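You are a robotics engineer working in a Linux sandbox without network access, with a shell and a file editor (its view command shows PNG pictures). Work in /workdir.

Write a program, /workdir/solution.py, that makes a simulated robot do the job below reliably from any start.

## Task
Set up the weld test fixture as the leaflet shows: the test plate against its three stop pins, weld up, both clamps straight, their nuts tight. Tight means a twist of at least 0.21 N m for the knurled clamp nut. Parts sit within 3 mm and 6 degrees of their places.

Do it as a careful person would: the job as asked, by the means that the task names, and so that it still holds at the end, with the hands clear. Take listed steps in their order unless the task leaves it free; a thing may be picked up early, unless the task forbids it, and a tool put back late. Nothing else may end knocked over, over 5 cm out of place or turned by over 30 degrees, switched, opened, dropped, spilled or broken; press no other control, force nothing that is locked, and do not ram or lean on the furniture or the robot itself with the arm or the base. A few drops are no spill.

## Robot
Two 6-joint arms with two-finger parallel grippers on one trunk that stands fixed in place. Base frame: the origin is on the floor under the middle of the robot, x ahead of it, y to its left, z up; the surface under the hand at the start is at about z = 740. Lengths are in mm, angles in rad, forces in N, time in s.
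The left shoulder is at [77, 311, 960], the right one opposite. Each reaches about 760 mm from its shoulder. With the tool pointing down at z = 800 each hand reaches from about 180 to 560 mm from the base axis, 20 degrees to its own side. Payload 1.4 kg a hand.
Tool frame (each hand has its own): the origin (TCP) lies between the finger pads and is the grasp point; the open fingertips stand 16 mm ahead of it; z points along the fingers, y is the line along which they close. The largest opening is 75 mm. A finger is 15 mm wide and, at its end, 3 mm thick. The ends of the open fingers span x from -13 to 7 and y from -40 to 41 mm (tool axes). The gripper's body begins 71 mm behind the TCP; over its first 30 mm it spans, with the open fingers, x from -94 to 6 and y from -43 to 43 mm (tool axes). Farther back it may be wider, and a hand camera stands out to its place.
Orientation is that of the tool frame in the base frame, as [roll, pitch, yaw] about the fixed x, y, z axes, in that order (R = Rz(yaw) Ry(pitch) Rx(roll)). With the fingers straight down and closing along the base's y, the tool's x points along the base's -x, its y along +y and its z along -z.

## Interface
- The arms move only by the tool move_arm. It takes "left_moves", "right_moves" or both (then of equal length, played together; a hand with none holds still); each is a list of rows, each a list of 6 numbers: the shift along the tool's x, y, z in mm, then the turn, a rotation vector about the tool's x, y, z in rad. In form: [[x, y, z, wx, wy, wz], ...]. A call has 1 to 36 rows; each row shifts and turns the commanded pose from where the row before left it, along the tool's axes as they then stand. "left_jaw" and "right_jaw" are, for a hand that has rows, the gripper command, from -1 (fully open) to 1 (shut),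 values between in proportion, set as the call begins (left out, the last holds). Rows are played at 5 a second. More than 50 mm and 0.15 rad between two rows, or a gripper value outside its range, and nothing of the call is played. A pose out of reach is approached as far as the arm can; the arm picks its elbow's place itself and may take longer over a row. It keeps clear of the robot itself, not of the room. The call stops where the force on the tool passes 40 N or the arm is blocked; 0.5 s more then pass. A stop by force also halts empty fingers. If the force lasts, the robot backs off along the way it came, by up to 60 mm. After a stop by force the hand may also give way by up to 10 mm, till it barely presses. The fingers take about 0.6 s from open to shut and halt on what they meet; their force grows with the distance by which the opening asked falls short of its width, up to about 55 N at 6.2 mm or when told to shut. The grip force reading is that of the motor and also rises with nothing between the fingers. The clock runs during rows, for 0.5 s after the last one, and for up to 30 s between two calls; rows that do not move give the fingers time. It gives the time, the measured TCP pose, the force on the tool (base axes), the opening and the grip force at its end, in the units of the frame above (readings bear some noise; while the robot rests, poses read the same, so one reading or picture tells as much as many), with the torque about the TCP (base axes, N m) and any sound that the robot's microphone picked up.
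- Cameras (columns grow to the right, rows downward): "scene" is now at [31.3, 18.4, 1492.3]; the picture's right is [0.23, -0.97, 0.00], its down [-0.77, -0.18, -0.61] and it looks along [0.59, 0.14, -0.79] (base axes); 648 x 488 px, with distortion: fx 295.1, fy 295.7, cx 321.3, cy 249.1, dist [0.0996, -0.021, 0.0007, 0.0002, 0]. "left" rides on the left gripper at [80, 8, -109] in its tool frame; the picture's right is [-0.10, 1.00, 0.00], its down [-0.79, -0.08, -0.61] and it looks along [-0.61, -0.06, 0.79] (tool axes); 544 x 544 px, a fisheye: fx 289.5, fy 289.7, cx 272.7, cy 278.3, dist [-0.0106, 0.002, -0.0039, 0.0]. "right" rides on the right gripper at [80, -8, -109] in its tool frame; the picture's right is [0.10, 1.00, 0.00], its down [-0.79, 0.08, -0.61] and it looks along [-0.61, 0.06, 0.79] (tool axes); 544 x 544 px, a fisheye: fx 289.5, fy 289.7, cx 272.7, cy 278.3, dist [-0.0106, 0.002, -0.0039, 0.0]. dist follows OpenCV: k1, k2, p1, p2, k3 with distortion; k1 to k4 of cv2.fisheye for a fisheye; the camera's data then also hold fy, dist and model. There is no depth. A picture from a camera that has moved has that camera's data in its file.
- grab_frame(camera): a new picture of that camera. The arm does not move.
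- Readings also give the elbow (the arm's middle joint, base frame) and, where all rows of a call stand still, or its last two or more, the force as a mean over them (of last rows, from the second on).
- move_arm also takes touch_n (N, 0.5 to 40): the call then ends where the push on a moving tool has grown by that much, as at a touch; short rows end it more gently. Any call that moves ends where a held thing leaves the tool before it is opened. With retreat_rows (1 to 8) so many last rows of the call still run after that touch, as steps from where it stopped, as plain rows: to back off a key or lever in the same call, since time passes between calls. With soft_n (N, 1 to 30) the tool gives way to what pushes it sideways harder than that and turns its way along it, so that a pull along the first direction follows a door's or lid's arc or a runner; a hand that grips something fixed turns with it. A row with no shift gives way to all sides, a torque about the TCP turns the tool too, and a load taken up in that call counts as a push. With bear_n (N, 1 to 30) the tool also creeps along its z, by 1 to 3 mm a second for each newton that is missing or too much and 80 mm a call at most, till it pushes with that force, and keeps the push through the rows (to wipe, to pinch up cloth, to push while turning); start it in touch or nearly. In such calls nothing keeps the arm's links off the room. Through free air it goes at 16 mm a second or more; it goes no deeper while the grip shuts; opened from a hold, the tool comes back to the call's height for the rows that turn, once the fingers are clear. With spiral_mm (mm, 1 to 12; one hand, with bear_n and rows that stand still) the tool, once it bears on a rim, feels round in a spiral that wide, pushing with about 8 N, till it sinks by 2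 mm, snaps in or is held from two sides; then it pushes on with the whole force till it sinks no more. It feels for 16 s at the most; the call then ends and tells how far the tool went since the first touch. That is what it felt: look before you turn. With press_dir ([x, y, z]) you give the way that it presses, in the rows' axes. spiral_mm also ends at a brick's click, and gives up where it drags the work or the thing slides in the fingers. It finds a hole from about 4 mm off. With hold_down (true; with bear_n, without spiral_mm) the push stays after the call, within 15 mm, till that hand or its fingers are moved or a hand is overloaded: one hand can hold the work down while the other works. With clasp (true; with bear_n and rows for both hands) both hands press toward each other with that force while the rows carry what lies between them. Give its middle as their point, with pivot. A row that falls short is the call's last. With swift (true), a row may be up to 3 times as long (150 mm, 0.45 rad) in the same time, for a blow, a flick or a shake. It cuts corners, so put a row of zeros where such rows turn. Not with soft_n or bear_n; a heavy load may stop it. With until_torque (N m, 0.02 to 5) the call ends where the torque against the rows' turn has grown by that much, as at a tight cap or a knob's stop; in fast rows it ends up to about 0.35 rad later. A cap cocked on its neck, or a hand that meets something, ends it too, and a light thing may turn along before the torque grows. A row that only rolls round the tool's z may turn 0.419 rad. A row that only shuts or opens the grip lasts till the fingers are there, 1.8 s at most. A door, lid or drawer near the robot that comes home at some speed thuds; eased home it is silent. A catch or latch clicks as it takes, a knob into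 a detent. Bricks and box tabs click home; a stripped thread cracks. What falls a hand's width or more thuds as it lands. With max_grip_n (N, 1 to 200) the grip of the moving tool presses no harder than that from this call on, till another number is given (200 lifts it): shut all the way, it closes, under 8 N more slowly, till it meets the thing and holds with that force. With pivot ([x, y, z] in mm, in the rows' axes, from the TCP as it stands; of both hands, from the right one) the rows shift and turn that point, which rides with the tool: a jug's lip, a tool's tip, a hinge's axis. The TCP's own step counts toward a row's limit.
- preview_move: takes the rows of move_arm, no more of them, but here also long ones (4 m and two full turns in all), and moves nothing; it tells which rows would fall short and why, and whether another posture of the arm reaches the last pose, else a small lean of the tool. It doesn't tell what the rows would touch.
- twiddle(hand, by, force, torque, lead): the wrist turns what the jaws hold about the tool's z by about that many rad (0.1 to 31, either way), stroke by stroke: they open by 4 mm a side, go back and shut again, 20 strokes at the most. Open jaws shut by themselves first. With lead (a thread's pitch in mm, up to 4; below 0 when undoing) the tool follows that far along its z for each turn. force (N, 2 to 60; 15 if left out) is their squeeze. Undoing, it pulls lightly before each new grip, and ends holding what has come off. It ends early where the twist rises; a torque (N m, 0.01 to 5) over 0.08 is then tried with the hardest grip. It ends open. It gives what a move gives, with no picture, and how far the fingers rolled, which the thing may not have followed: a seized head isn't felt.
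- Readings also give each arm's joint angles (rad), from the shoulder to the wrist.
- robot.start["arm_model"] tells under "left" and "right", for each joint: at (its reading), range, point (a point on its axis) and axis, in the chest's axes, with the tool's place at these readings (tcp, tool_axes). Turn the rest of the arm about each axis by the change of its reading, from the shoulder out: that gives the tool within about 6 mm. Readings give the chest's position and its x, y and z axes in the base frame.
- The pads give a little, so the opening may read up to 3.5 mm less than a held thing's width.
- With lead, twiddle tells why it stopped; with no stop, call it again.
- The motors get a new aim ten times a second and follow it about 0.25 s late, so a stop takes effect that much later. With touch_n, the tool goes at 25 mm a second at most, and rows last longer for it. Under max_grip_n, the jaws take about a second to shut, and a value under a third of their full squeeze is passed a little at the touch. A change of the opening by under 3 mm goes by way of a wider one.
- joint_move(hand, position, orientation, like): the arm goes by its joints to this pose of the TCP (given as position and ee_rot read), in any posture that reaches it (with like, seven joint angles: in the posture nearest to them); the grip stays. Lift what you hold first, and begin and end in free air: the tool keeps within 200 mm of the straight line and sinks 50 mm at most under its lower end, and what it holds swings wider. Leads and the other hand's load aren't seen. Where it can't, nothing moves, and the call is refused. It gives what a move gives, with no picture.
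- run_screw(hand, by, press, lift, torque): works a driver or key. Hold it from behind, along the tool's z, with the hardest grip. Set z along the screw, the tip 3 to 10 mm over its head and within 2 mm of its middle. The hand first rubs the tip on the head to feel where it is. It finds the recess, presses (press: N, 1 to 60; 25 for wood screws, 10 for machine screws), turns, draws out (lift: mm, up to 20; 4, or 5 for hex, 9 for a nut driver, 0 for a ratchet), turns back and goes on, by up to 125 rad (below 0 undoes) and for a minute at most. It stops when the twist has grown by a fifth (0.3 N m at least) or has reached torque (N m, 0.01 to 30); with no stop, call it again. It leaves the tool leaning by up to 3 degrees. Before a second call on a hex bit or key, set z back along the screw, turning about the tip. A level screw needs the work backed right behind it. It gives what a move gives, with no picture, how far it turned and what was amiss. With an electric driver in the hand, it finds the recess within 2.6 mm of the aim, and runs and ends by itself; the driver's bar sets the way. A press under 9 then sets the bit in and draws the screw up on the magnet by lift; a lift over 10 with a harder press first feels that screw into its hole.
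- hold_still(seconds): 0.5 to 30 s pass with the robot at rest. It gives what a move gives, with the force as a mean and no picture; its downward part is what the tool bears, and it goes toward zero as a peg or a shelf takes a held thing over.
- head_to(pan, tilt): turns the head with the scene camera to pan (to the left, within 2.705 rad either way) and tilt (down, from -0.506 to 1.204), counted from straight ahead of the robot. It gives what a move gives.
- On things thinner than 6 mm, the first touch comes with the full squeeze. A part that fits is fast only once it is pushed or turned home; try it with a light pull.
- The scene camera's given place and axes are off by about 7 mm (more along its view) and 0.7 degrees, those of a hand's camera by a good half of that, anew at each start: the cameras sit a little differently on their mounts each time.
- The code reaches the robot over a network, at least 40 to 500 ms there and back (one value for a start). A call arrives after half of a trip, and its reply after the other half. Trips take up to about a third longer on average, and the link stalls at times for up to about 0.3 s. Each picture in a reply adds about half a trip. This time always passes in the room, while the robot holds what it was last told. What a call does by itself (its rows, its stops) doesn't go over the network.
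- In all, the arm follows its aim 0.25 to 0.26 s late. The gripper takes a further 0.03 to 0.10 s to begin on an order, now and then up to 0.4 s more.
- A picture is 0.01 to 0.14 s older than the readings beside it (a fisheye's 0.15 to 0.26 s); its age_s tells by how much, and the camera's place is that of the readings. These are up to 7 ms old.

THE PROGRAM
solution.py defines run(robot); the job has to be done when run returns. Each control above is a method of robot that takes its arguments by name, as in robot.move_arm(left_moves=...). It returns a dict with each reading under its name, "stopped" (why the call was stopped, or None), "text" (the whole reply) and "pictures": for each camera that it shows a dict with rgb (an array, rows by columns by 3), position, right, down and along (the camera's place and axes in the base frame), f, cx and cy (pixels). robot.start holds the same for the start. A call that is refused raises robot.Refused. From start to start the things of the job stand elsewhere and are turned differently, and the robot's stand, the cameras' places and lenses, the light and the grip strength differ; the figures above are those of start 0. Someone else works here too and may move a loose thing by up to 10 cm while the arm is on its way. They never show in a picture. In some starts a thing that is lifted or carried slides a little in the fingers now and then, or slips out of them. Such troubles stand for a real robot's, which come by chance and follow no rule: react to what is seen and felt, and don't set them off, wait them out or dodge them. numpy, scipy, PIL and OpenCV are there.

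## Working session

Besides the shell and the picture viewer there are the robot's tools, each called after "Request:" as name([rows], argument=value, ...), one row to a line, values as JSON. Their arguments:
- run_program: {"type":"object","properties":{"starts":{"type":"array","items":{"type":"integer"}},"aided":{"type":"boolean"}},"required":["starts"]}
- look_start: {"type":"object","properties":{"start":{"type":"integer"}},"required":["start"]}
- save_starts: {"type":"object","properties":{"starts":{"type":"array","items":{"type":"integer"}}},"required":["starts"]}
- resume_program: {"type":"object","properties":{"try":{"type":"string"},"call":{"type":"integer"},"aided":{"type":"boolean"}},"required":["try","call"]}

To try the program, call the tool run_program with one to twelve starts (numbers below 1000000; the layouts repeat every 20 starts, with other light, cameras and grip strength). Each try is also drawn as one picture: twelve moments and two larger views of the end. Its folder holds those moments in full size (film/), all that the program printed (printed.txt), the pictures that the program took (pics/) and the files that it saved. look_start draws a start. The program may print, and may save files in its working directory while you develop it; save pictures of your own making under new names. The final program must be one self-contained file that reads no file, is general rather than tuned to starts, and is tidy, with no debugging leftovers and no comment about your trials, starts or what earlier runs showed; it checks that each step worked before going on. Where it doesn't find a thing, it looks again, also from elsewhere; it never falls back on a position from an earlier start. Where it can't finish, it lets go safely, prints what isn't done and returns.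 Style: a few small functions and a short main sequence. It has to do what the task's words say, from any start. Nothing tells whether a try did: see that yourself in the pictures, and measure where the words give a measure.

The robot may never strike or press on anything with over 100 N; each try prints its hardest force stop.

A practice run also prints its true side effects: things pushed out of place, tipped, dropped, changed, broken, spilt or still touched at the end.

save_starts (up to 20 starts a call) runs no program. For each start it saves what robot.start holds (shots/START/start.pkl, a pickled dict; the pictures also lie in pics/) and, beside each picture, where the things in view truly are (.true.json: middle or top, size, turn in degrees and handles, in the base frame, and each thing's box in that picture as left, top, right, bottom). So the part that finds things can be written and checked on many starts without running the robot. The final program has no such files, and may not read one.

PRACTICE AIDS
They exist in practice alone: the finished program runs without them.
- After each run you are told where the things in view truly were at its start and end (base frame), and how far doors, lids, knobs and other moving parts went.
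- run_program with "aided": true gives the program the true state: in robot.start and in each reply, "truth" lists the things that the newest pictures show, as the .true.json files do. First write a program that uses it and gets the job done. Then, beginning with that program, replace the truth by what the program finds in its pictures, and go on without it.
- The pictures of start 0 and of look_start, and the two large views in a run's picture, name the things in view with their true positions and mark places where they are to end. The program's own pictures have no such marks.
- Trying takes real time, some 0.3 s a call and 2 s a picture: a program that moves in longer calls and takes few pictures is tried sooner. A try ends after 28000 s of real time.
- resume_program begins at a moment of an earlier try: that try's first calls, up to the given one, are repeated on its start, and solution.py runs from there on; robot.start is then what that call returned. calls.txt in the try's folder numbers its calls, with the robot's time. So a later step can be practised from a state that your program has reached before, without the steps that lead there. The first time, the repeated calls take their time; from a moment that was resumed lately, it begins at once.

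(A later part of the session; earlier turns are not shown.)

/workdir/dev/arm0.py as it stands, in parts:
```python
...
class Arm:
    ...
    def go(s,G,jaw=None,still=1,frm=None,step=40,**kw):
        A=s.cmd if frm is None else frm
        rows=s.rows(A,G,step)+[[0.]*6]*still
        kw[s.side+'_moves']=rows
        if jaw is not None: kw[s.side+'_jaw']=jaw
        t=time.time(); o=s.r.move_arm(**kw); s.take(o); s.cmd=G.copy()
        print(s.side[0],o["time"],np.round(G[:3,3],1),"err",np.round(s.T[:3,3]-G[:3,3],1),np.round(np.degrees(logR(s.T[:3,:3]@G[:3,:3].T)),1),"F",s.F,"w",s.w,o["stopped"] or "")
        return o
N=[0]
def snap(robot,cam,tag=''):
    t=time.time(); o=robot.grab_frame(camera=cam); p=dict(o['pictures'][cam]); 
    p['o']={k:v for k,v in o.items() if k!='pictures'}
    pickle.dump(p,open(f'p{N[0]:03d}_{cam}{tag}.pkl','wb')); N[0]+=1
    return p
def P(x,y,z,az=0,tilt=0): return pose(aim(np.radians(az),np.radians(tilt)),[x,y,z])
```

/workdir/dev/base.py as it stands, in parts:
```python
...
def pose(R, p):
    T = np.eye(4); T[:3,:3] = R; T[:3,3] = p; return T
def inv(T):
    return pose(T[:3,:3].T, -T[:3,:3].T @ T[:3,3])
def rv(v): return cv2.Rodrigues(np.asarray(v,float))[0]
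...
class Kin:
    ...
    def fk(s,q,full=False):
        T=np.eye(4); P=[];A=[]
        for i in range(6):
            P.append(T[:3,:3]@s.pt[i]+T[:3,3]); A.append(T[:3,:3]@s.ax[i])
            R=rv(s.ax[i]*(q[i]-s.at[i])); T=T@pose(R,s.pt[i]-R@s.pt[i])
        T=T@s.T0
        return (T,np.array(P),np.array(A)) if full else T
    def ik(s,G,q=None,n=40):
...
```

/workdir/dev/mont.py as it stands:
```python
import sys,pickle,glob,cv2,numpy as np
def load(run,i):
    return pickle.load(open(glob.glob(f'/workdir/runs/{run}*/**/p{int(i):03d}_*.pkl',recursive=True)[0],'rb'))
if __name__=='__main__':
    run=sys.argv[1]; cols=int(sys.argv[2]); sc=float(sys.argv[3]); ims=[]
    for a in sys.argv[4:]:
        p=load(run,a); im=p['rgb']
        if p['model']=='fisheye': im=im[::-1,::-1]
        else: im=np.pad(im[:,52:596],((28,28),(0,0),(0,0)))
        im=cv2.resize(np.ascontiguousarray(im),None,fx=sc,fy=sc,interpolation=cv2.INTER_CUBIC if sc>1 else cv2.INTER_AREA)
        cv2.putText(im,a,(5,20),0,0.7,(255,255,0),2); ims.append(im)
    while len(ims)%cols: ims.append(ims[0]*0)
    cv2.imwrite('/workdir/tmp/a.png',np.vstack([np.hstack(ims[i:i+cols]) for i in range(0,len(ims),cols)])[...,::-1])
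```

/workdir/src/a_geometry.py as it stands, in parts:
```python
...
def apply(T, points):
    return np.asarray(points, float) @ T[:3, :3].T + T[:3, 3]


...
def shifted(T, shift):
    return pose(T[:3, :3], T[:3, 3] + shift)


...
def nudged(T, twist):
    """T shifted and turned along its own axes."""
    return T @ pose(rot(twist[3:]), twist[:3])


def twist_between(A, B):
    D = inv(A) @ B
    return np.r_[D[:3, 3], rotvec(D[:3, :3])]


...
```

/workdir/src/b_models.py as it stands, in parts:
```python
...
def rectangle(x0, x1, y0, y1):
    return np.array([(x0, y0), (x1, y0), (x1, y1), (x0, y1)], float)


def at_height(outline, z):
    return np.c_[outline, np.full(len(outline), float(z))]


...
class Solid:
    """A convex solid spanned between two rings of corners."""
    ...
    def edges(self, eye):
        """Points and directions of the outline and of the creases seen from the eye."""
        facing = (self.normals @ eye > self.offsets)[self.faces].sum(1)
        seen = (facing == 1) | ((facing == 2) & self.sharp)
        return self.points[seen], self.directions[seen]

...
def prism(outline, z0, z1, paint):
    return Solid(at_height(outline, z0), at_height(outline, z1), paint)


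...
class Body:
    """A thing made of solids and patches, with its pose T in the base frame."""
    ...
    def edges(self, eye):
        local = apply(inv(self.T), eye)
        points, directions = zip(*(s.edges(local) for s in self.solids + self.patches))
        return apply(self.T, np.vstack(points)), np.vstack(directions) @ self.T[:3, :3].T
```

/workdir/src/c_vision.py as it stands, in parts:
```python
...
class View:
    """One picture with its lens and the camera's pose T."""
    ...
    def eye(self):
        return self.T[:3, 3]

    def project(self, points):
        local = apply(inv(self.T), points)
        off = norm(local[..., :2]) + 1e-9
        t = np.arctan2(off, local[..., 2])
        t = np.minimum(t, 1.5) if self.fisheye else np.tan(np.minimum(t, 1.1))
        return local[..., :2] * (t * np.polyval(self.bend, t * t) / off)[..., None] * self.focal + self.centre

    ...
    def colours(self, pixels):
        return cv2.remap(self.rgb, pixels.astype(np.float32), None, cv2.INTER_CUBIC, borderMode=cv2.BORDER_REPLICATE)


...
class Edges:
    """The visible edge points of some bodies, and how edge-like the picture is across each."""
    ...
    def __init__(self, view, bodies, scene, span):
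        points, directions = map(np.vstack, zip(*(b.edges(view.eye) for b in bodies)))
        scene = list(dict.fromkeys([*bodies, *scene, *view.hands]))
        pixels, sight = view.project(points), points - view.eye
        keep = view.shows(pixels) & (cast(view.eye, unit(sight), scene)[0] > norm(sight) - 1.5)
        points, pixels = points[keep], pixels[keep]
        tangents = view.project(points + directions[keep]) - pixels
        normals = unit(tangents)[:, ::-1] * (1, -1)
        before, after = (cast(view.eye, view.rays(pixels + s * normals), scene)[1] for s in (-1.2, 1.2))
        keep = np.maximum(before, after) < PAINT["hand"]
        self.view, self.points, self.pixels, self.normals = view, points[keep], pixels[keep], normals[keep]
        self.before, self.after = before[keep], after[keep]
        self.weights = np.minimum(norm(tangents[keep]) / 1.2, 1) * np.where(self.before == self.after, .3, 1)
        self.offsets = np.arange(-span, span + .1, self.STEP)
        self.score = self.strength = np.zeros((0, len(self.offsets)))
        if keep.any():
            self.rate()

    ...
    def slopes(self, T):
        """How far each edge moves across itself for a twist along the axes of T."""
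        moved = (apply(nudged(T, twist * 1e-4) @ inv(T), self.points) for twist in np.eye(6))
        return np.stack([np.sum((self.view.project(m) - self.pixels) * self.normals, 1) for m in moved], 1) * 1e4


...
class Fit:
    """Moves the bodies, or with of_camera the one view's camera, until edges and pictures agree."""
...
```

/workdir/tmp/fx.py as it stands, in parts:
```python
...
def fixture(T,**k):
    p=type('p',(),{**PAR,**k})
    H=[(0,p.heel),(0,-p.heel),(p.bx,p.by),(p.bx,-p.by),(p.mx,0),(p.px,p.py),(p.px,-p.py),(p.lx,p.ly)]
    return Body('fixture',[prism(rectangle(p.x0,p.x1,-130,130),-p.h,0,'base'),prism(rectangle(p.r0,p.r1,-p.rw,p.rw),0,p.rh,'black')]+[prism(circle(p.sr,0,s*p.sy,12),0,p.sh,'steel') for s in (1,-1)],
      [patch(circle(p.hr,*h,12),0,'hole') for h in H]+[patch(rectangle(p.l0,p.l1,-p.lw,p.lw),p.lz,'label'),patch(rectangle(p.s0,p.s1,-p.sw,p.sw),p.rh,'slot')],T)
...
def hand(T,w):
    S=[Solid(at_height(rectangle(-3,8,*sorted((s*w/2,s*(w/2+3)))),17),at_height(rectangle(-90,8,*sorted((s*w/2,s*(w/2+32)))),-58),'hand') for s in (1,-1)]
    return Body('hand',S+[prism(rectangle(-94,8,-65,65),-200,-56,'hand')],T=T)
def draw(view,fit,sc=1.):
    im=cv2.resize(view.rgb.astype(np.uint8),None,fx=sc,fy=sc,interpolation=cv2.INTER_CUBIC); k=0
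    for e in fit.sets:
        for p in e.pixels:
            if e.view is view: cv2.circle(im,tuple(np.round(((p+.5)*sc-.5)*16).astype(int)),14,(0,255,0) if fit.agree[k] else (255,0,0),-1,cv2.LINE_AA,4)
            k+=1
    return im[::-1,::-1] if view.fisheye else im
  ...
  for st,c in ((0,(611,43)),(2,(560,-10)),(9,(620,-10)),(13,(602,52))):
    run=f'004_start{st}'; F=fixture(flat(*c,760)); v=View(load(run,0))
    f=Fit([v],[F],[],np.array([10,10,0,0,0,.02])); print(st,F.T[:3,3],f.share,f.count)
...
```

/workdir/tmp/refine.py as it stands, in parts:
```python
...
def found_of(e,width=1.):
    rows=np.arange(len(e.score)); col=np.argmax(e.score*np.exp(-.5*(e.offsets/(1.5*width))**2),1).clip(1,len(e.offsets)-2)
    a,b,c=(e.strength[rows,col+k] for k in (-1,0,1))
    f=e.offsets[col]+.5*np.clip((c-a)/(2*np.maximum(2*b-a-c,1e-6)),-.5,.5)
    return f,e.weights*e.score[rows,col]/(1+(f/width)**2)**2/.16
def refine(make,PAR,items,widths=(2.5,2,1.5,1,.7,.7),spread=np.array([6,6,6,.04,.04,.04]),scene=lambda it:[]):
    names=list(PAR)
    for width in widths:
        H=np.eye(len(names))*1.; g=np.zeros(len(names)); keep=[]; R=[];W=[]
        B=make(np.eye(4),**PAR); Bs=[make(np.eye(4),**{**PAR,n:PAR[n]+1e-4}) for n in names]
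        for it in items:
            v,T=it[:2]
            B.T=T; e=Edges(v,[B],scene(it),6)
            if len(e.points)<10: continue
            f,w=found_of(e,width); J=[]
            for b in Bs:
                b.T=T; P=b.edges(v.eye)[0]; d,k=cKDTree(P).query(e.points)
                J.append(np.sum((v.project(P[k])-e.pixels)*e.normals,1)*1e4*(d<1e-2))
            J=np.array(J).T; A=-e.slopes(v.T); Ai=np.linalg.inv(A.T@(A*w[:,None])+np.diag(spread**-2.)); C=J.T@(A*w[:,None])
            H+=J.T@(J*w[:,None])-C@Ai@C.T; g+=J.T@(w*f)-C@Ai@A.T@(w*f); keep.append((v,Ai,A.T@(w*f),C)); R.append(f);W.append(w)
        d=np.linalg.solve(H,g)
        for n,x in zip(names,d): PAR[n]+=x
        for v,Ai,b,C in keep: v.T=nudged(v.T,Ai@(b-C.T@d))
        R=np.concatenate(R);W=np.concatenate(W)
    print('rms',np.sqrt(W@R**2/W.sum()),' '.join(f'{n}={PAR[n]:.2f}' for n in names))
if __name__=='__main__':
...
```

View /workdir/tmp/a.png

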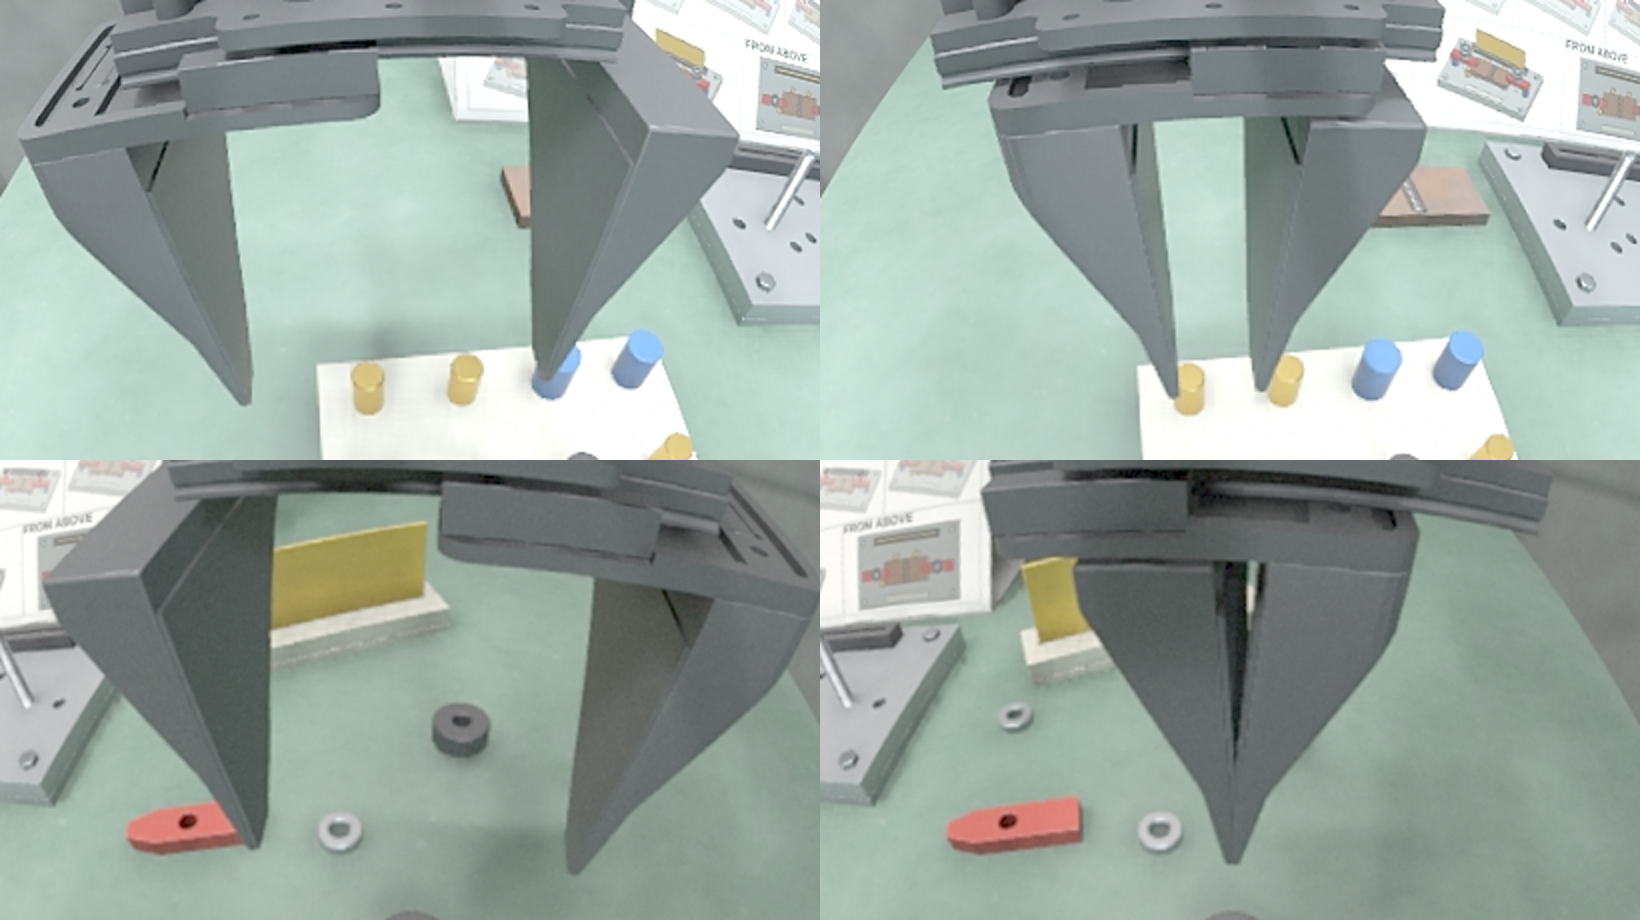

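```bash
cd /workdir; rm -f tmp/a.png; python3 - <<'EOF'
s=open('dev/arm0.py').read()
import re
s=re.sub(r'        print\(s.side\[0\].*\n',"        LOG.append(dict(side=s.side,tag=TAG[0],cmd=G.copy(),T=s.T.copy(),F=s.F,M=o[s.side+'_ft_torque'],q=s.q,w=s.w,t=o['time'],stop=o['stopped'],text=o['text'],n=N[0])); pickle.dump(LOG,open('log.pkl','wb'))\n",s)
s='LOG=[];TAG=[""]\n'+s
open('dev/arm0.py','w').write(s)
EOF
cat dev/base.py dev/arm0.py > solution.py; cat >> solution.py <<'EOF'
def run(robot):
    L=Arm(robot,'left'); R=Arm(robot,'right')
    L.go(P(260,460,990)); R.go(P(260,-460,990))
    Z=lambda a: pose(rv([0,0,a]),[0,0,0])
    def sh(A,d,**k): return A.go(pose(A.cmd[:3,:3],A.cmd[:3,3]+d),**k)
    L.go(P(600,40,870,-25,48))
    for ax in range(3):
        TAG[0]='step%d'%ax
        for sg in (1,-1):
            for i in range(8): sh(L,np.eye(3)[ax]*sg*.7,still=0)
    TAG[0]='still'
    sh(L,[-20,10,20],still=0)
    for i in range(4): sh(L,[0,0,0],still=5)
    TAG[0]='press'
    L.go(P(420,0,870,0,35),jaw=1); L.go(P(420,0,775,0,35)); snap(robot,'left')
    for i in range(12):
        sh(L,[0,0,-3.5],still=2); snap(robot,'left')
        if L.F[2]>22 or L.o['stopped']: break
    for i in range(2): sh(L,[0,0,0],still=5)
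    for i in range(4): sh(L,[0,0,8],still=2)
    TAG[0]='touch'
    sh(L,[0,0,10]); sh(L,[0,0,-40],touch_n=4,step=3,still=0); snap(robot,'left'); sh(L,[0,0,0],still=3); sh(L,[0,0,40]); sh(L,[0,0,0]);
    L.cmd=L.T.copy()
    TAG[0]='cam'
    L.go(P(440,0,830,0,65)); L.go(P(440,0,805,0,65))
    for i in range(12):
        sh(L,[0,0,-3.5],still=2); snap(robot,'left')
        if L.F[2]>8 or L.o['stopped']: break
    TAG[0]='side'
    L.go(P(400,0,900,0,65),jaw=-1)
    L.go(P(330,-60,920,-20,85)@Z(-np.pi/2))
    R.go(P(470,-100,1000,60,5));R.go(P(450,20,935,90,10))
    L.go(P(435,-85,890,-20,85)@Z(-np.pi/2)); snap(robot,'right'); snap(robot,'left')
    L.go(P(435,-85,930,-20,85)@Z(-np.pi/2),jaw=1,still=4); snap(robot,'right')
    L.go(P(455,-95,940,-20,85)@Z(-np.pi/2),jaw=1,still=4); snap(robot,'right')
EOF
```

```text
(no output)
```

Request:
run_program(starts=[2])

```text
start 2: the program ran to its end; ended at 139 s after 112 calls; force stops 0; side effects: none; picture: runs/005_start2/film.png
truly, at the start (base frame, mm): rest button middle [395.0, 353.0, 763.0], turned -86.0 degrees; rest button middle [398.0, 311.0, 763.0], turned -86.0 degrees; rest button middle [400.0, 269.0, 763.0], turned -86.0 degrees; stop pin middle [403.0, 227.0, 767.0], turned -86.0 degrees; stop pin middle [445.0, 356.0, 767.0], turned -86.0 degrees; stop pin middle [447.0, 314.0, 767.0], turned -86.0 degrees; heel post middle [450.0, 272.0, 769.0], turned -86.0 degrees; heel post middle [453.0, 231.0, 769.0], turned -86.0 degrees; welded test plate middle [604.0, 208.0, 747.0], turned -86.0 degrees; strap clamp middle [382.0, -170.0, 746.0], turned -58.0 degrees; thick washer middle [572.0, -204.0, 744.0], turned -69.0 degrees; strap clamp middle [486.0, -231.0, 746.0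], turned -76.0 degrees; thick washer middle [491.0, -309.0, 744.0], turned -97.0 degrees; spark shield middle [659.0, -274.0, 785.0], turned -64.0 degrees; knurled clamp nut middle [425.0, -350.0, 750.0], turned -31.0 degrees; knurled clamp nut middle [562.0, -368.0, 750.0], turned -13.0 degrees
truly, at the end (base frame, mm): rest button middle [395.0, 353.0, 763.0], turned -86.0 degrees; rest button middle [398.0, 311.0, 763.0], turned -86.0 degrees; rest button middle [400.0, 269.0, 763.0], turned -86.0 degrees; stop pin middle [403.0, 227.0, 767.0], turned -86.0 degrees; stop pin middle [445.0, 356.0, 767.0], turned -86.0 degrees; stop pin middle [447.0, 314.0, 767.0], turned -86.0 degrees; heel post middle [450.0, 272.0, 769.0], turned -86.0 degrees; heel post middle [453.0, 231.0, 769.0], turned -86.0 degrees; welded test plate middle [604.0, 208.0, 747.0], turned -86.0 degrees; strap clamp middle [382.0, -170.0, 746.0], turned -58.0 degrees; thick washer middle [572.0, -204.0, 744.0], turned -69.0 degrees; strap clamp middle [486.0, -231.0, 746.0], turned -76.0 degrees; thick washer middle [491.0, -309.0, 744.0], turned -97.0 degrees; spark shield middle [659.0, -274.0, 785.0], turned -64.0 degrees; knurled clamp nut middle [562.0, -368.0, 750.0], turned -13.0 degrees; shield rack middle [661.0, -273.0, 751.0], turned -64.0 degrees
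```

```bash
cd /workdir; cat > tmp/t3.py <<'EOF'
from fx import *
import base
L=pickle.load(open('runs/005_start2/log.pkl','rb')); d=pickle.load(open(f'shots/2/start.pkl','rb'))
k=base.Kin(d['arm_model']['left'],np.array(d['chest position']))
np.set_printoptions(precision=1)
f=lambda v:' '.join('%.1f'%x for x in v)
for e in L[2:]:
    if e['side']!='left': continue
    dq=(k.ik(e['T'],e['q'])[0]-k.ik(e['cmd'],e['q'])[0])*1000
    if e['tag'][:2]=='st': print(e['tag'][-1],f(e['T'][:3,3]-e['cmd'][:3,3]),'dq',' '.join('%.0f'%x for x in dq))
    else: print(e['tag'],e['n'],e['cmd'][2,3],f(e['T'][:3,3]-e['cmd'][:3,3]),'F',f(e['F']),e['stop'] or '')
EOF
python3 tmp/t3.py
```

```text
 0 870.0 -2.6 -1.9 1.8 F 1.8 -0.8 1.0 
0 -2.7 -1.5 0.8 dq 4 -7 9 0 0 5
0 -1.0 -1.8 1.0 dq 3 -3 3 -2 0 5
0 -0.5 -0.5 0.9 dq 1 -3 4 -3 0 5
0 0.1 0.3 0.7 dq -1 -3 5 -5 -1 4
0 -0.3 0.4 0.0 dq -1 -4 9 -8 -1 4
0 -1.0 0.4 0.0 dq -0 -6 13 -10 -1 4
0 -0.6 0.2 0.1 dq -0 -5 10 -9 -1 4
0 -0.8 -0.4 0.1 dq 1 -4 9 -8 0 5
0 -1.0 0.6 -1.2 dq -0 -3 11 -8 1 4
0 -1.0 0.2 -1.5 dq 0 -1 7 -4 0 3
0 -0.5 -0.1 -1.0 dq 0 1 2 -1 0 3
0 -0.1 -0.2 -1.4 dq 0 3 -0 -1 0 3
0 -0.4 -0.2 -1.4 dq 0 3 -2 3 -1 3
0 -1.6 1.2 -2.0 dq -1 -2 10 -3 -0 3
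0 -0.9 1.3 -2.1 dq -2 0 6 -1 -1 3
0 -1.4 0.6 -2.1 dq -1 -1 7 -2 -2 2
1 -1.0 0.7 -2.6 dq -1 1 5 -2 0 4
1 -0.8 0.8 -2.4 dq -1 2 4 -1 -0 3
1 -0.5 0.5 -2.3 dq -0 3 1 1 1 4
1 -0.7 0.1 -1.7 dq 0 2 2 0 2 5
1 -0.3 -0.1 -1.6 dq 0 3 -2 2 2 5
1 0.1 -0.3 0.3 dq 1 0 -2 1 2 5
1 -0.4 -0.4 -0.7 dq 1 2 -4 5 2 5
1 -0.8 -0.1 -0.6 dq 1 0 -0 4 2 5
1 -0.4 -0.3 -0.1 dq 1 0 -1 3 2 5
1 -0.5 0.3 -0.1 dq -0 -1 1 2 1 4
1 -0.8 0.2 0.0 dq 0 -2 3 1 -0 3
1 -0.2 -0.4 1.2 dq 1 -3 2 -1 1 4
1 0.8 -0.3 2.1 dq -1 -1 -4 2 -1 2
1 0.3 0.5 1.2 dq -2 -3 1 -1 -2 1
1 0.0 -0.1 0.8 dq -1 -2 2 -2 -3 1
1 0.9 -0.1 1.1 dq -1 0 -3 -1 -3 0
2 0.6 -0.1 0.6 dq -1 0 -2 -1 -3 0
2 0.2 -0.2 0.2 dq -1 -1 2 -3 -3 1
2 0.1 0.3 -1.3 dq -1 1 3 -5 -3 0
2 0.0 0.6 0.7 dq -2 -3 4 -3 -4 -0
2 -0.3 0.6 -0.6 dq -2 -3 9 -8 -4 0
2 -0.2 0.7 -1.0 dq -2 -1 6 -5 -4 -0
2 0.0 0.9 -1.5 dq -2 -1 9 -11 -3 0
2 0.1 0.2 -1.0 dq -1 -0 6 -8 -3 0
2 0.1 0.4 -0.5 dq -2 0 2 -2 -4 0
2 0.5 0.0 -0.0 dq -1 1 -1 -1 -3 0
2 0.4 -0.1 1.0 dq -1 -0 -3 2 -3 0
2 -0.6 -0.6 0.5 dq 1 -2 2 0 -2 2
2 -1.2 -0.2 0.4 dq 1 -4 4 2 -2 2
2 -0.7 0.2 0.6 dq -1 -3 1 3 -3 1
2 -0.8 0.5 0.4 dq -1 -3 3 2 -1 2
2 -0.9 0.5 1.0 dq -1 -4 3 3 -1 2
l -0.2 0.2 -0.7 dq -1 3 -4 6 -1 2
l -0.2 0.2 -0.8 dq -1 3 -4 6 -1 2
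l -0.3 0.3 -0.8 dq -1 2 -3 6 -1 2
l -0.3 0.3 -0.8 dq -1 2 -3 6 -1 2
l -0.3 0.3 -0.8 dq -1 2 -3 6 -1 2
press 0 870.0 -5.0 1.2 1.1 F 2.7 -3.5 -1.1 
press 0 775.0 -1.2 0.5 0.3 F -0.8 0.4 1.6 
press 1 771.5 -1.4 1.4 0.3 F -0.8 -0.9 2.2 
press 2 768.0 -1.1 0.7 0.1 F -2.2 2.8 1.9 
press 3 764.5 -1.0 0.6 -0.1 F -1.4 2.3 1.1 
press 4 761.0 -0.8 0.1 1.7 F -4.4 3.0 5.7 
press 5 757.5 -0.6 1.1 4.2 F -6.1 4.1 13.0 
press 6 754.0 -0.4 1.5 6.7 F -8.4 3.9 18.7 
press 7 750.5 -1.1 1.7 9.4 F -8.7 2.1 24.8 
press 8 750.5 -1.1 1.7 9.4 F -8.1 2.1 25.0 
press 8 750.5 -1.1 1.7 9.4 F -8.2 2.4 25.5 
press 8 758.5 -0.5 1.2 3.7 F -2.1 -2.4 8.7 
press 8 766.5 -0.6 1.3 -0.8 F 0.0 -0.4 -1.2 
press 8 774.5 -0.2 1.0 -0.4 F 0.9 -1.1 -1.1 
press 8 782.5 -0.5 1.3 0.0 F 2.5 -2.5 -2.3 
touch 8 792.5 0.8 1.1 -0.6 F 0.1 0.6 -1.6 
touch 8 752.5 0.0 0.8 38.8 F -0.5 -0.1 -1.1 stopped in row 2 (left hand): the force on the tool changed by as much as was asked; the commanded pose now lies on the row's line, as far along as the tool got
touch 9 752.5 0.2 -0.3 39.4 F -2.4 1.5 0.6 
touch 9 792.5 -0.7 -1.2 38.1 F 0.7 0.2 -1.5 
touch 9 792.5 -0.7 -1.3 38.1 F -0.3 -0.2 -1.6 
cam 9 830.0 -0.6 0.6 2.1 F -0.4 -0.3 1.4 
cam 9 805.0 0.4 1.2 2.5 F -1.4 0.2 2.6 
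cam 9 801.5 0.4 1.3 0.7 F -2.4 1.8 1.7 
cam 10 798.0 0.3 1.0 1.2 F -1.5 1.5 2.2 
cam 11 794.5 0.4 1.2 1.1 F -1.6 0.3 2.7 
cam 12 791.0 0.0 1.8 0.8 F -0.7 0.3 0.7 
cam 13 787.5 0.3 1.7 1.5 F -1.4 1.7 2.6 
cam 14 784.0 -0.3 2.1 1.7 F -0.2 0.6 2.0 
cam 15 780.5 0.1 -0.1 3.3 F -1.7 2.0 10.1 
side 16 900.0 -1.4 0.6 -1.5 F -0.3 -0.5 -1.8 
side 16 920.0 0.5 2.8 0.7 F 0.0 0.0 -0.2 
side 16 890.0 -4.8 -5.6 5.8 F -14.5 6.1 2.6 
side 18 930.0 -7.6 -3.2 -11.2 F -5.7 -1.1 -4.2 
side 19 940.0 -9.6 0.8 -21.2 F -15.7 4.6 -3.2 
```

```bash
cd /workdir; python3 - <<'EOF'
import sys; sys.path.insert(0,'dev')
from mont import *
import json
seen={}
for i in range(20):
    t=load('003',i)['o'].get('truth')
    if i==0: print(type(t), list(t)[:3] if t else t)
    for x in (t if isinstance(t,list) else []): seen[x['name']]=x
for f in glob.glob('shots/*/pics/*.true.json'):
    for x in json.load(open(f))['things']: seen.setdefault(x['name'],{**x,'f':f})
for k,v in seen.items():
    if k.split()[-1] not in ('button','pin','post','clamp','nut','washer'): print(v)
EOF
python3 dev/mont.py 005 3 1 16 18 19
```

```text
<class 'list'> [{'name': 'rest button', 'centre': [488.0, 308.0, 763.0], 'size': [18.0, 18.0, 26.0], 'yaw': -116.0, 'tilt': 0, 'foot_top_z': [750.0, 776.0]}, {'name': 'rest button', 'centre': [469.0, 270.0, 763.0], 'size': [18.0, 18.0, 26.0], 'yaw': -116.0, 'tilt': 0, 'foot_top_z': [750.0, 776.0]}, {'name': 'rest button', 'centre': [451.0, 232.0, 763.0], 'size': [18.0, 18.0, 26.0], 'yaw': -116.0, 'tilt': 0, 'foot_top_z': [750.0, 776.0]}]
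{'name': 'welded test plate', 'centre': [721.0, 295.0, 747.0], 'size': [110.0, 50.0, 15.0], 'yaw': -53.0, 'tilt': 0, 'foot_top_z': [740.0, 755.0]}
{'name': 'spark shield', 'centre': [699.0, -240.0, 785.0], 'size': [150.0, 3.0, 75.0], 'yaw': -106.0, 'tilt': 3, 'foot_top_z': [748.0, 823.0]}
{'name': 'pin rack', 'centre': [483.0, 240.0, 751.0], 'size': [170.0, 94.0, 22.0], 'yaw': -116.0, 'tilt': 0, 'foot_top_z': [740.0, 762.0]}
```

View /workdir/tmp/a.png

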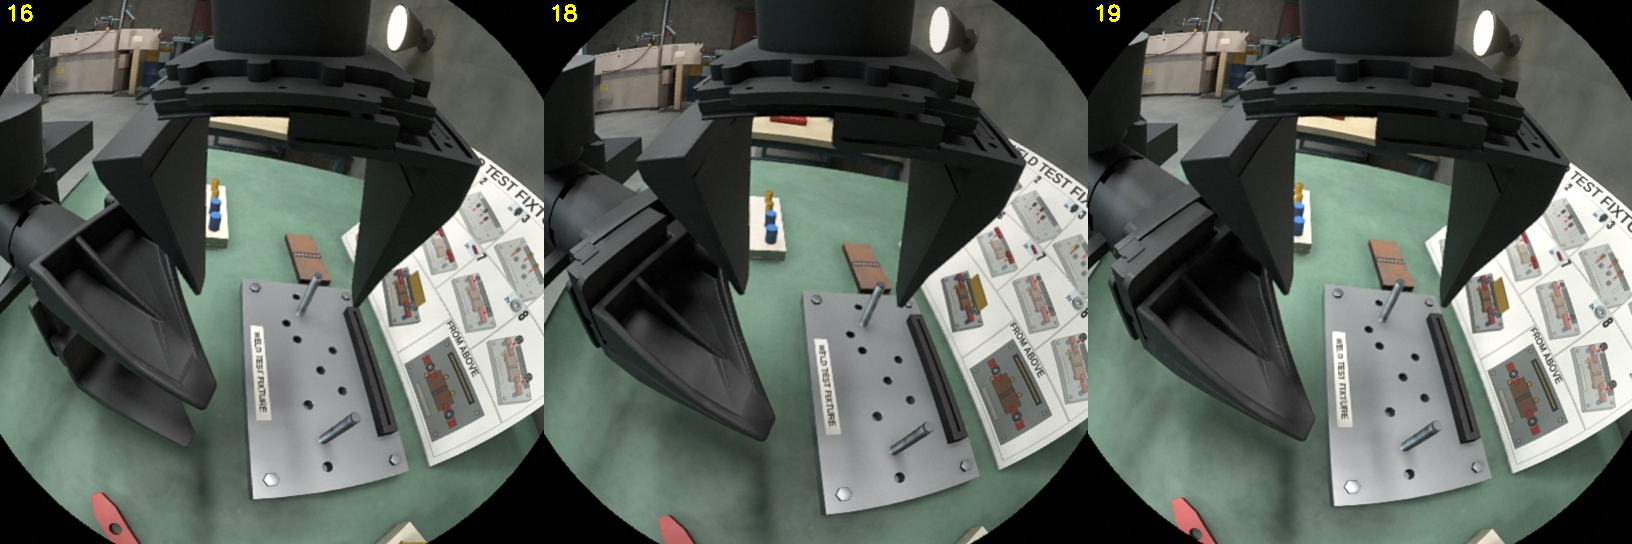

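```bash
cd /workdir; rm -f tmp/a.png; cat > tmp/fing.py <<'EOF'
from fx import *
import base
from scipy.optimize import least_squares
out=pickle.load(open('tmp/poses.pkl','rb')); CAL={}
for st in (0,2,9,13):
    d=pickle.load(open(f'shots/{st}/start.pkl','rb'))
    for side in ('left','right'):
        k=base.Kin(d['arm_model'][side],np.array(d['chest position']))
        M=inv(pose(Rotation.from_euler('xyz',d[side+'_ee_rot']).as_matrix(),d[side+'_position']))@View(d['pictures'][side]).T
        D=[(o[1]@inv(M),o[2],o[3],o[5]) for (s,i),o in out.items() if s==st and o[0]==side and o[4]>.62]
        Q=[k.ik(t[0],np.array([.4,.7,1.2,.5,1.5,0]))[0] for t in D]; F=D[0][2]
        def res(x):
            r=[twist_between(shifted(nudged(k.fk(q+x[:6]*.01),x[6:12]*[1,1,1,.01,.01,.01]),x[12:15]),t[1]@inv(M))*[1,1,1,200,200,200]*2 for q,t in zip(Q,D)]
            return np.r_[np.ravel(r),x/np.r_[1.5,1.5,1.5,5,3,2,4,4,4,.6,.6,.6,15,15,15]]
        x=least_squares(res,np.zeros(15),loss='soft_l1').x
        CAL[st,side]=dict(k=k,dq=x[:6]*.01,M0=M,M=nudged(np.eye(4),x[6:12]*[1,1,1,.01,.01,.01])@M,W=x[12:15],F=F)
pickle.dump(CAL,open('tmp/cal.pkl','wb'))
L=pickle.load(open('runs/005_start2/log.pkl','rb')); ims=[]
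cl,cr=CAL[2,'left'],CAL[2,'right']
def true(c,T): return shifted(c['k'].fk(c['k'].ik(T,np.array([.4,.7,1.2,.5,1.5,0]),200)[0]+c['dq']),c['W'])
for n in (16,18,19):
    e=[e for e in L if e['n']==n and e['side']=='left'][-1]; v=View(load('005',n)); v.T=true(cr,v.T@inv(cr['M0']))@cr['M']
    v.hands=[hand(v.T@inv(cr['M']),75)]; f=Fit([v],[fixture(cr['F'])],[],np.array([4,4,4,.02,.02,.02]),True); print(f.share,f.change)
    T=true(cl,e['T']); X,Z=np.meshgrid(np.arange(-80,20,.2),np.arange(-70,30,.2)); sg=np.sign(apply(inv(T),v.eye)[1])
    im=v.colours(v.project(apply(T,np.stack([X,X*0+sg*(e['w']/2+1),Z],-1)))).clip(0,255).astype(np.uint8); im[::50]=(255,255,0); im[:,::50]=(255,255,0); im[350]=im[:,400]=(255,0,0); ims.append(im)
cv2.imwrite('tmp/a.png',np.hstack(ims)[...,::-1])
for e in L:
    if e['tag'] in('press','cam') and e['n']<16:
        if e is not [x for x in L if x['n']==e['n']][-1]: continue
        v=View(load('005',e['n'])); T=true(cl,e['T']); v.T=T@cl['M']; v.hands=[hand(T,0)]
        f=Fit([v],[fixture(cr['F'])],[],np.array([4,4,4,.02,.02,.02]),True,T); S=v.T@inv(cl['M'])
        print(e['n'],e['F'][2],'model z %.1f'%T[2,3],'seen',S[:3,3]-T[:3,3],'tilt %.1f'%np.degrees(np.arccos(-S[2,2])),'cam z %.1f'%v.eye[2],round(f.share,2))
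EOF
python3 tmp/fing.py
```

```text
0.787841751719175 [-4.15 -1.71 -2.23  0.   -0.02 -0.01]
0.8134135812048512 [-2.65 -0.91 -1.2  -0.   -0.01 -0.01]
0.7911257319205199 [-3.69 -1.53 -1.73 -0.   -0.02 -0.01]
0 1.6 model z 766.1 seen [-0.07  0.19 -0.38] tilt 32.6 cam z 816.2 0.91
1 2.2 model z 762.6 seen [-0.46 -0.09 -0.12] tilt 32.5 cam z 813.0 0.9
2 1.9 model z 758.9 seen [-0.28  0.39 -0.17] tilt 32.5 cam z 809.4 0.91
3 1.1 model z 755.2 seen [-0.17  0.47 -0.2 ] tilt 32.5 cam z 805.7 0.9
4 5.7 model z 753.5 seen [0.02 1.   0.29] tilt 32.4 cam z 804.5 0.92
5 13.0 model z 752.5 seen [-0.34 -0.09  1.33] tilt 32.6 cam z 804.3 0.93
6 18.7 model z 751.5 seen [-0.48 -0.68  2.23] tilt 32.8 cam z 803.8 0.91
7 24.8 model z 750.7 seen [ 0.09 -1.12  3.03] tilt 33.2 cam z 802.8 0.89
9 1.7 model z 789.1 seen [ 1.78 -0.57  0.17] tilt 62.7 cam z 768.6 0.56
10 2.2 model z 786.1 seen [ 2.26 -0.27  0.2 ] tilt 62.7 cam z 765.7 0.54
11 2.7 model z 782.5 seen [ 3.5  -0.58  0.11] tilt 62.7 cam z 761.9 0.59
12 0.7 model z 778.6 seen [ 5.2  -2.63 -0.09] tilt 62.9 cam z 757.3 0.58
13 2.6 model z 775.8 seen [ 6.2  -4.06 -0.36] tilt 63.1 cam z 753.8 0.54
14 2.0 model z 772.5 seen [ 6.68 -4.47  0.11] tilt 63.0 cam z 751.2 0.51
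15 10.1 model z 770.6 seen [ 6.46 -4.49  0.81] tilt 62.8 cam z 750.4 0.56
```

View /workdir/tmp/a.png

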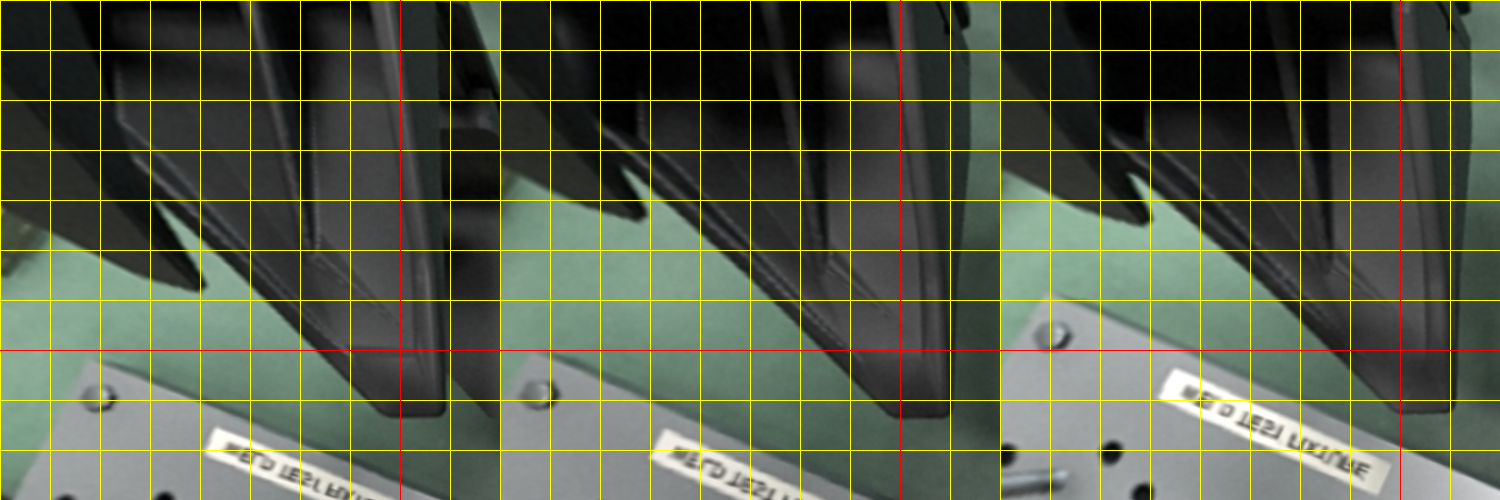

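```bash
cd /workdir; rm -f tmp/a.png; python3 - <<'EOF'
s=open('src/c_vision.py').read()
s=s.replace('keep = np.maximum(before, after) < PAINT["hand"]','keep = (before != after) & (np.maximum(before, after) < PAINT["hand"])').replace(' * np.where(self.before == self.after, .3, 1)','')
open('src/c_vision.py','w').write(s)
EOF
cat > tmp/fing2.py <<'EOF'
from refine import *
CAL=pickle.load(open('tmp/cal.pkl','rb'))
P0=dict(tz=15.4,tx=-3.5,to=2.2,tg=0.01,kz=0.01,kx=-20,kg=.2,ko=7,bx=-52,bg=1.5,bo=22,xh=6.5)
SIG=dict(tz=.05,tx=.5,to=1,tg=.1,kz=3,kx=1,kg=.5,ko=2,bx=1,bg=1,bo=3,xh=.05)
def fingers(w,**k):
    p=type('p',(),k); S=[]
    for s in (1,-1):
        ring=lambda x,g,o,z: at_height(rectangle(x,p.xh,s*(w/2+g),s*(w/2+o)),z)
        a,b,c=ring(p.tx,p.tg,p.to,p.tz),ring(p.kx,p.kg,p.ko,p.kz),ring(p.bx,p.bg,p.bo,-30)
        S+=[Solid(a,b,'black'),Solid(b,c,'black')]
    return Body('fingers',S,T=np.eye(4))
cover=Body('hand',[prism(rectangle(-100,12,-80,80),-100,-29,'hand')],T=np.eye(4))
G={}
for (st,side),c in CAL.items():
    vs=[View(load(f'004_start{st}',(27 if side=='left' else 58)+i)) for i in range(5)]
    ws=[float(l.split(' w ')[1].split()[0]) for l in open(f'runs/004_start{st}/printed.txt') if l[0]==side[0] and '350.  880.' in l]
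    for v in vs: v.T=c['M'].copy(); v.hands=[cover]
    f=Fit([vs[4]],[fingers(ws[4],**P0)],[],np.array([2,2,2,.005,.005,.005]),True,np.eye(4))
    for v in vs: v.T=vs[4].T.copy()
    G[st,side]=(vs,ws)
PAR=dict(P0); names=list(PAR); sp=np.array([1,1,2,.003,.003,.006])
for width in (3,2,2,1.5,1,1,.7,.7,.5):
    H=np.diag([SIG[n]**-2. for n in names])*30; g=H@np.array([P0[n]-PAR[n] for n in names]); keep=[]; R=[];W=[]
    for key,(vs,ws) in G.items():
        JJ=[];AA=[];ff=[];ww=[]
        for v,wd in zip(vs,ws):
            e=Edges(v,[fingers(wd,**PAR)],[],8); f,w=found_of(e,width); J=[]
            for n in names:
                Pn=fingers(wd,**{**PAR,n:PAR[n]+1e-4}).edges(v.eye)[0]; d,k=cKDTree(Pn).query(e.points)
                J.append(np.sum((v.project(Pn[k])-e.pixels)*e.normals,1)*1e4*(d<1e-2))
            JJ.append(np.array(J).T); AA.append(-e.slopes(np.eye(4))); ff.append(f); ww.append(w)
        J,A,f,w=np.vstack(JJ),np.vstack(AA),np.concatenate(ff),np.concatenate(ww)
        pr=twist_between(np.eye(4),CAL[key]['M']@inv(vs[0].T))
        Ai=np.linalg.inv(A.T@(A*w[:,None])+np.diag(sp**-2.)*10); C=J.T@(A*w[:,None]); b=A.T@(w*f)+pr/sp**2*10
        H+=J.T@(J*w[:,None])-C@Ai@C.T; g+=J.T@(w*f)-C@Ai@b; keep.append((vs,Ai,b,C)); R.append(f);W.append(w)
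    d=np.linalg.solve(H,g)
    for n,x in zip(names,d): PAR[n]+=x
    for vs,Ai,b,C in keep:
        for v in vs: v.T=nudged(np.eye(4),Ai@(b-C.T@d))@v.T
    R=np.concatenate(R);W=np.concatenate(W)
print('rms',np.sqrt(W@R**2/W.sum()),np.mean(W>1),' '.join(f'{n}={PAR[n]:.2f}' for n in names))
U=np.array([1,1,1,57.3,57.3,57.3])
for key,(vs,ws) in G.items():
    T=vs[0].T.copy(); v=vs[4]; v.T=CAL[key]['M0'].copy()
    f=Fit([v],[fingers(ws[4],**PAR)],[],np.array([5,5,5,.007,.007,.007]),True)
    print(key,twist_between(np.eye(4),T@inv(CAL[key]['M']))*U,'vs nominal',twist_between(CAL[key]['M0'],T)*U,'single',twist_between(np.eye(4),v.T@inv(T))*U,round(f.share,2))
print(CAL[0,'left']['M0'][:3,3],CAL[2,'left']['M0'][:3,3])
EOF
python3 tmp/fing2.py
```

```text
Traceback (most recent call last):
  File "/workdir/tmp/fing2.py", line 18, in <module>
    f=Fit([vs[4]],[fingers(ws[4],**P0)],[],np.array([2,2,2,.005,.005,.005]),True,np.eye(4))
                           ~~^^^
IndexError: list index out of range
```

```bash
cd /workdir; sed -i "s/and '350.  880.' in l/and '350.880.' in l.replace(' ','')/" tmp/fing2.py; python3 tmp/fing2.py
```

```text
rms 0.211984035119836 0.5976958525345623 tz=15.40 tx=-3.52 to=2.79 tg=0.03 kz=-2.68 kx=-20.00 kg=-0.15 ko=5.90 bx=-52.00 bg=1.48 bo=12.94 xh=6.49
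(0, 'left') [-0.2   1.29  1.97  0.   -0.   -0.1 ] vs nominal [ 4.3  -1.31  4.29  0.61  0.41  0.17] single [-0.31  0.13  0.58  0.2  -0.41  0.04] 0.6
(0, 'right') [ 1.12  1.16  2.77 -0.01 -0.    0.08] vs nominal [ 1.58  2.12  1.86 -0.15  0.57  0.42] single [-0.09  0.04  0.04  0.33  0.06  0.22] 0.95
(2, 'left') [ 1.48  1.07  1.58  0.   -0.   -0.01] vs nominal [-0.9  -1.38 -2.57  0.17  0.   -0.11] single [ 0.05 -0.01 -0.06  0.02 -0.12 -0.05] 0.75
(2, 'right') [ 2.87  0.95  3.67 -0.01  0.    0.04] vs nominal [ 4.16 -1.45  7.99  0.06 -0.1   0.04] single [ 0.09 -0.05 -0.05 -0.09 -0.03  0.04] 0.8
(9, 'left') [ 0.02  1.8   1.58  0.03 -0.01 -0.08] vs nominal [ 1.19  6.87  2.12 -0.04 -0.07 -0.09] single [-0.19 -0.05  0.43  0.02 -0.17 -0.24] 0.94
(9, 'right') [ 1.14  0.86  2.68  0.01 -0.   -0.01] vs nominal [-0.33  1.36 -8.65 -0.28  0.35  0.37] single [-0.03  0.01  0.3   0.2   0.19  0.06] 0.71
(13, 'left') [-0.05  1.37  1.46  0.   -0.    0.01] vs nominal [-0.65 -0.66 -6.22 -0.39 -0.23 -0.05] single [-0.11 -0.04  0.31 -0.22  0.32 -0.08] 0.61
(13, 'right') [ 0.52  0.18  1.33  0.   -0.   -0.04] vs nominal [  3.23   0.46 -11.59  -0.05  -0.06  -0.05] single [-0.07 -0.05  0.1  -0.   -0.01 -0.14] 0.68
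[  81.17    7.06 -108.51] [  79.4     7.08 -108.59]
```

```bash
cd /workdir; cat >> tmp/fing2.py <<'EOF'
ims=[]
for key,i in (((0,'left'),4),((13,'right'),4),((2,'right'),2)):
    vs,ws=G[key]; v=vs[i]; f=Fit([v],[fingers(ws[i],**PAR)],[],np.array([.1,.1,.1,.0007,.0007,.0007]),True)
    ims.append(draw(v,f,2.2)[440:720,330:870])
cv2.imwrite('tmp/a.png',np.hstack(ims)[...,::-1])
EOF
python3 tmp/fing2.py >/dev/null
```

```text
(no output)
```

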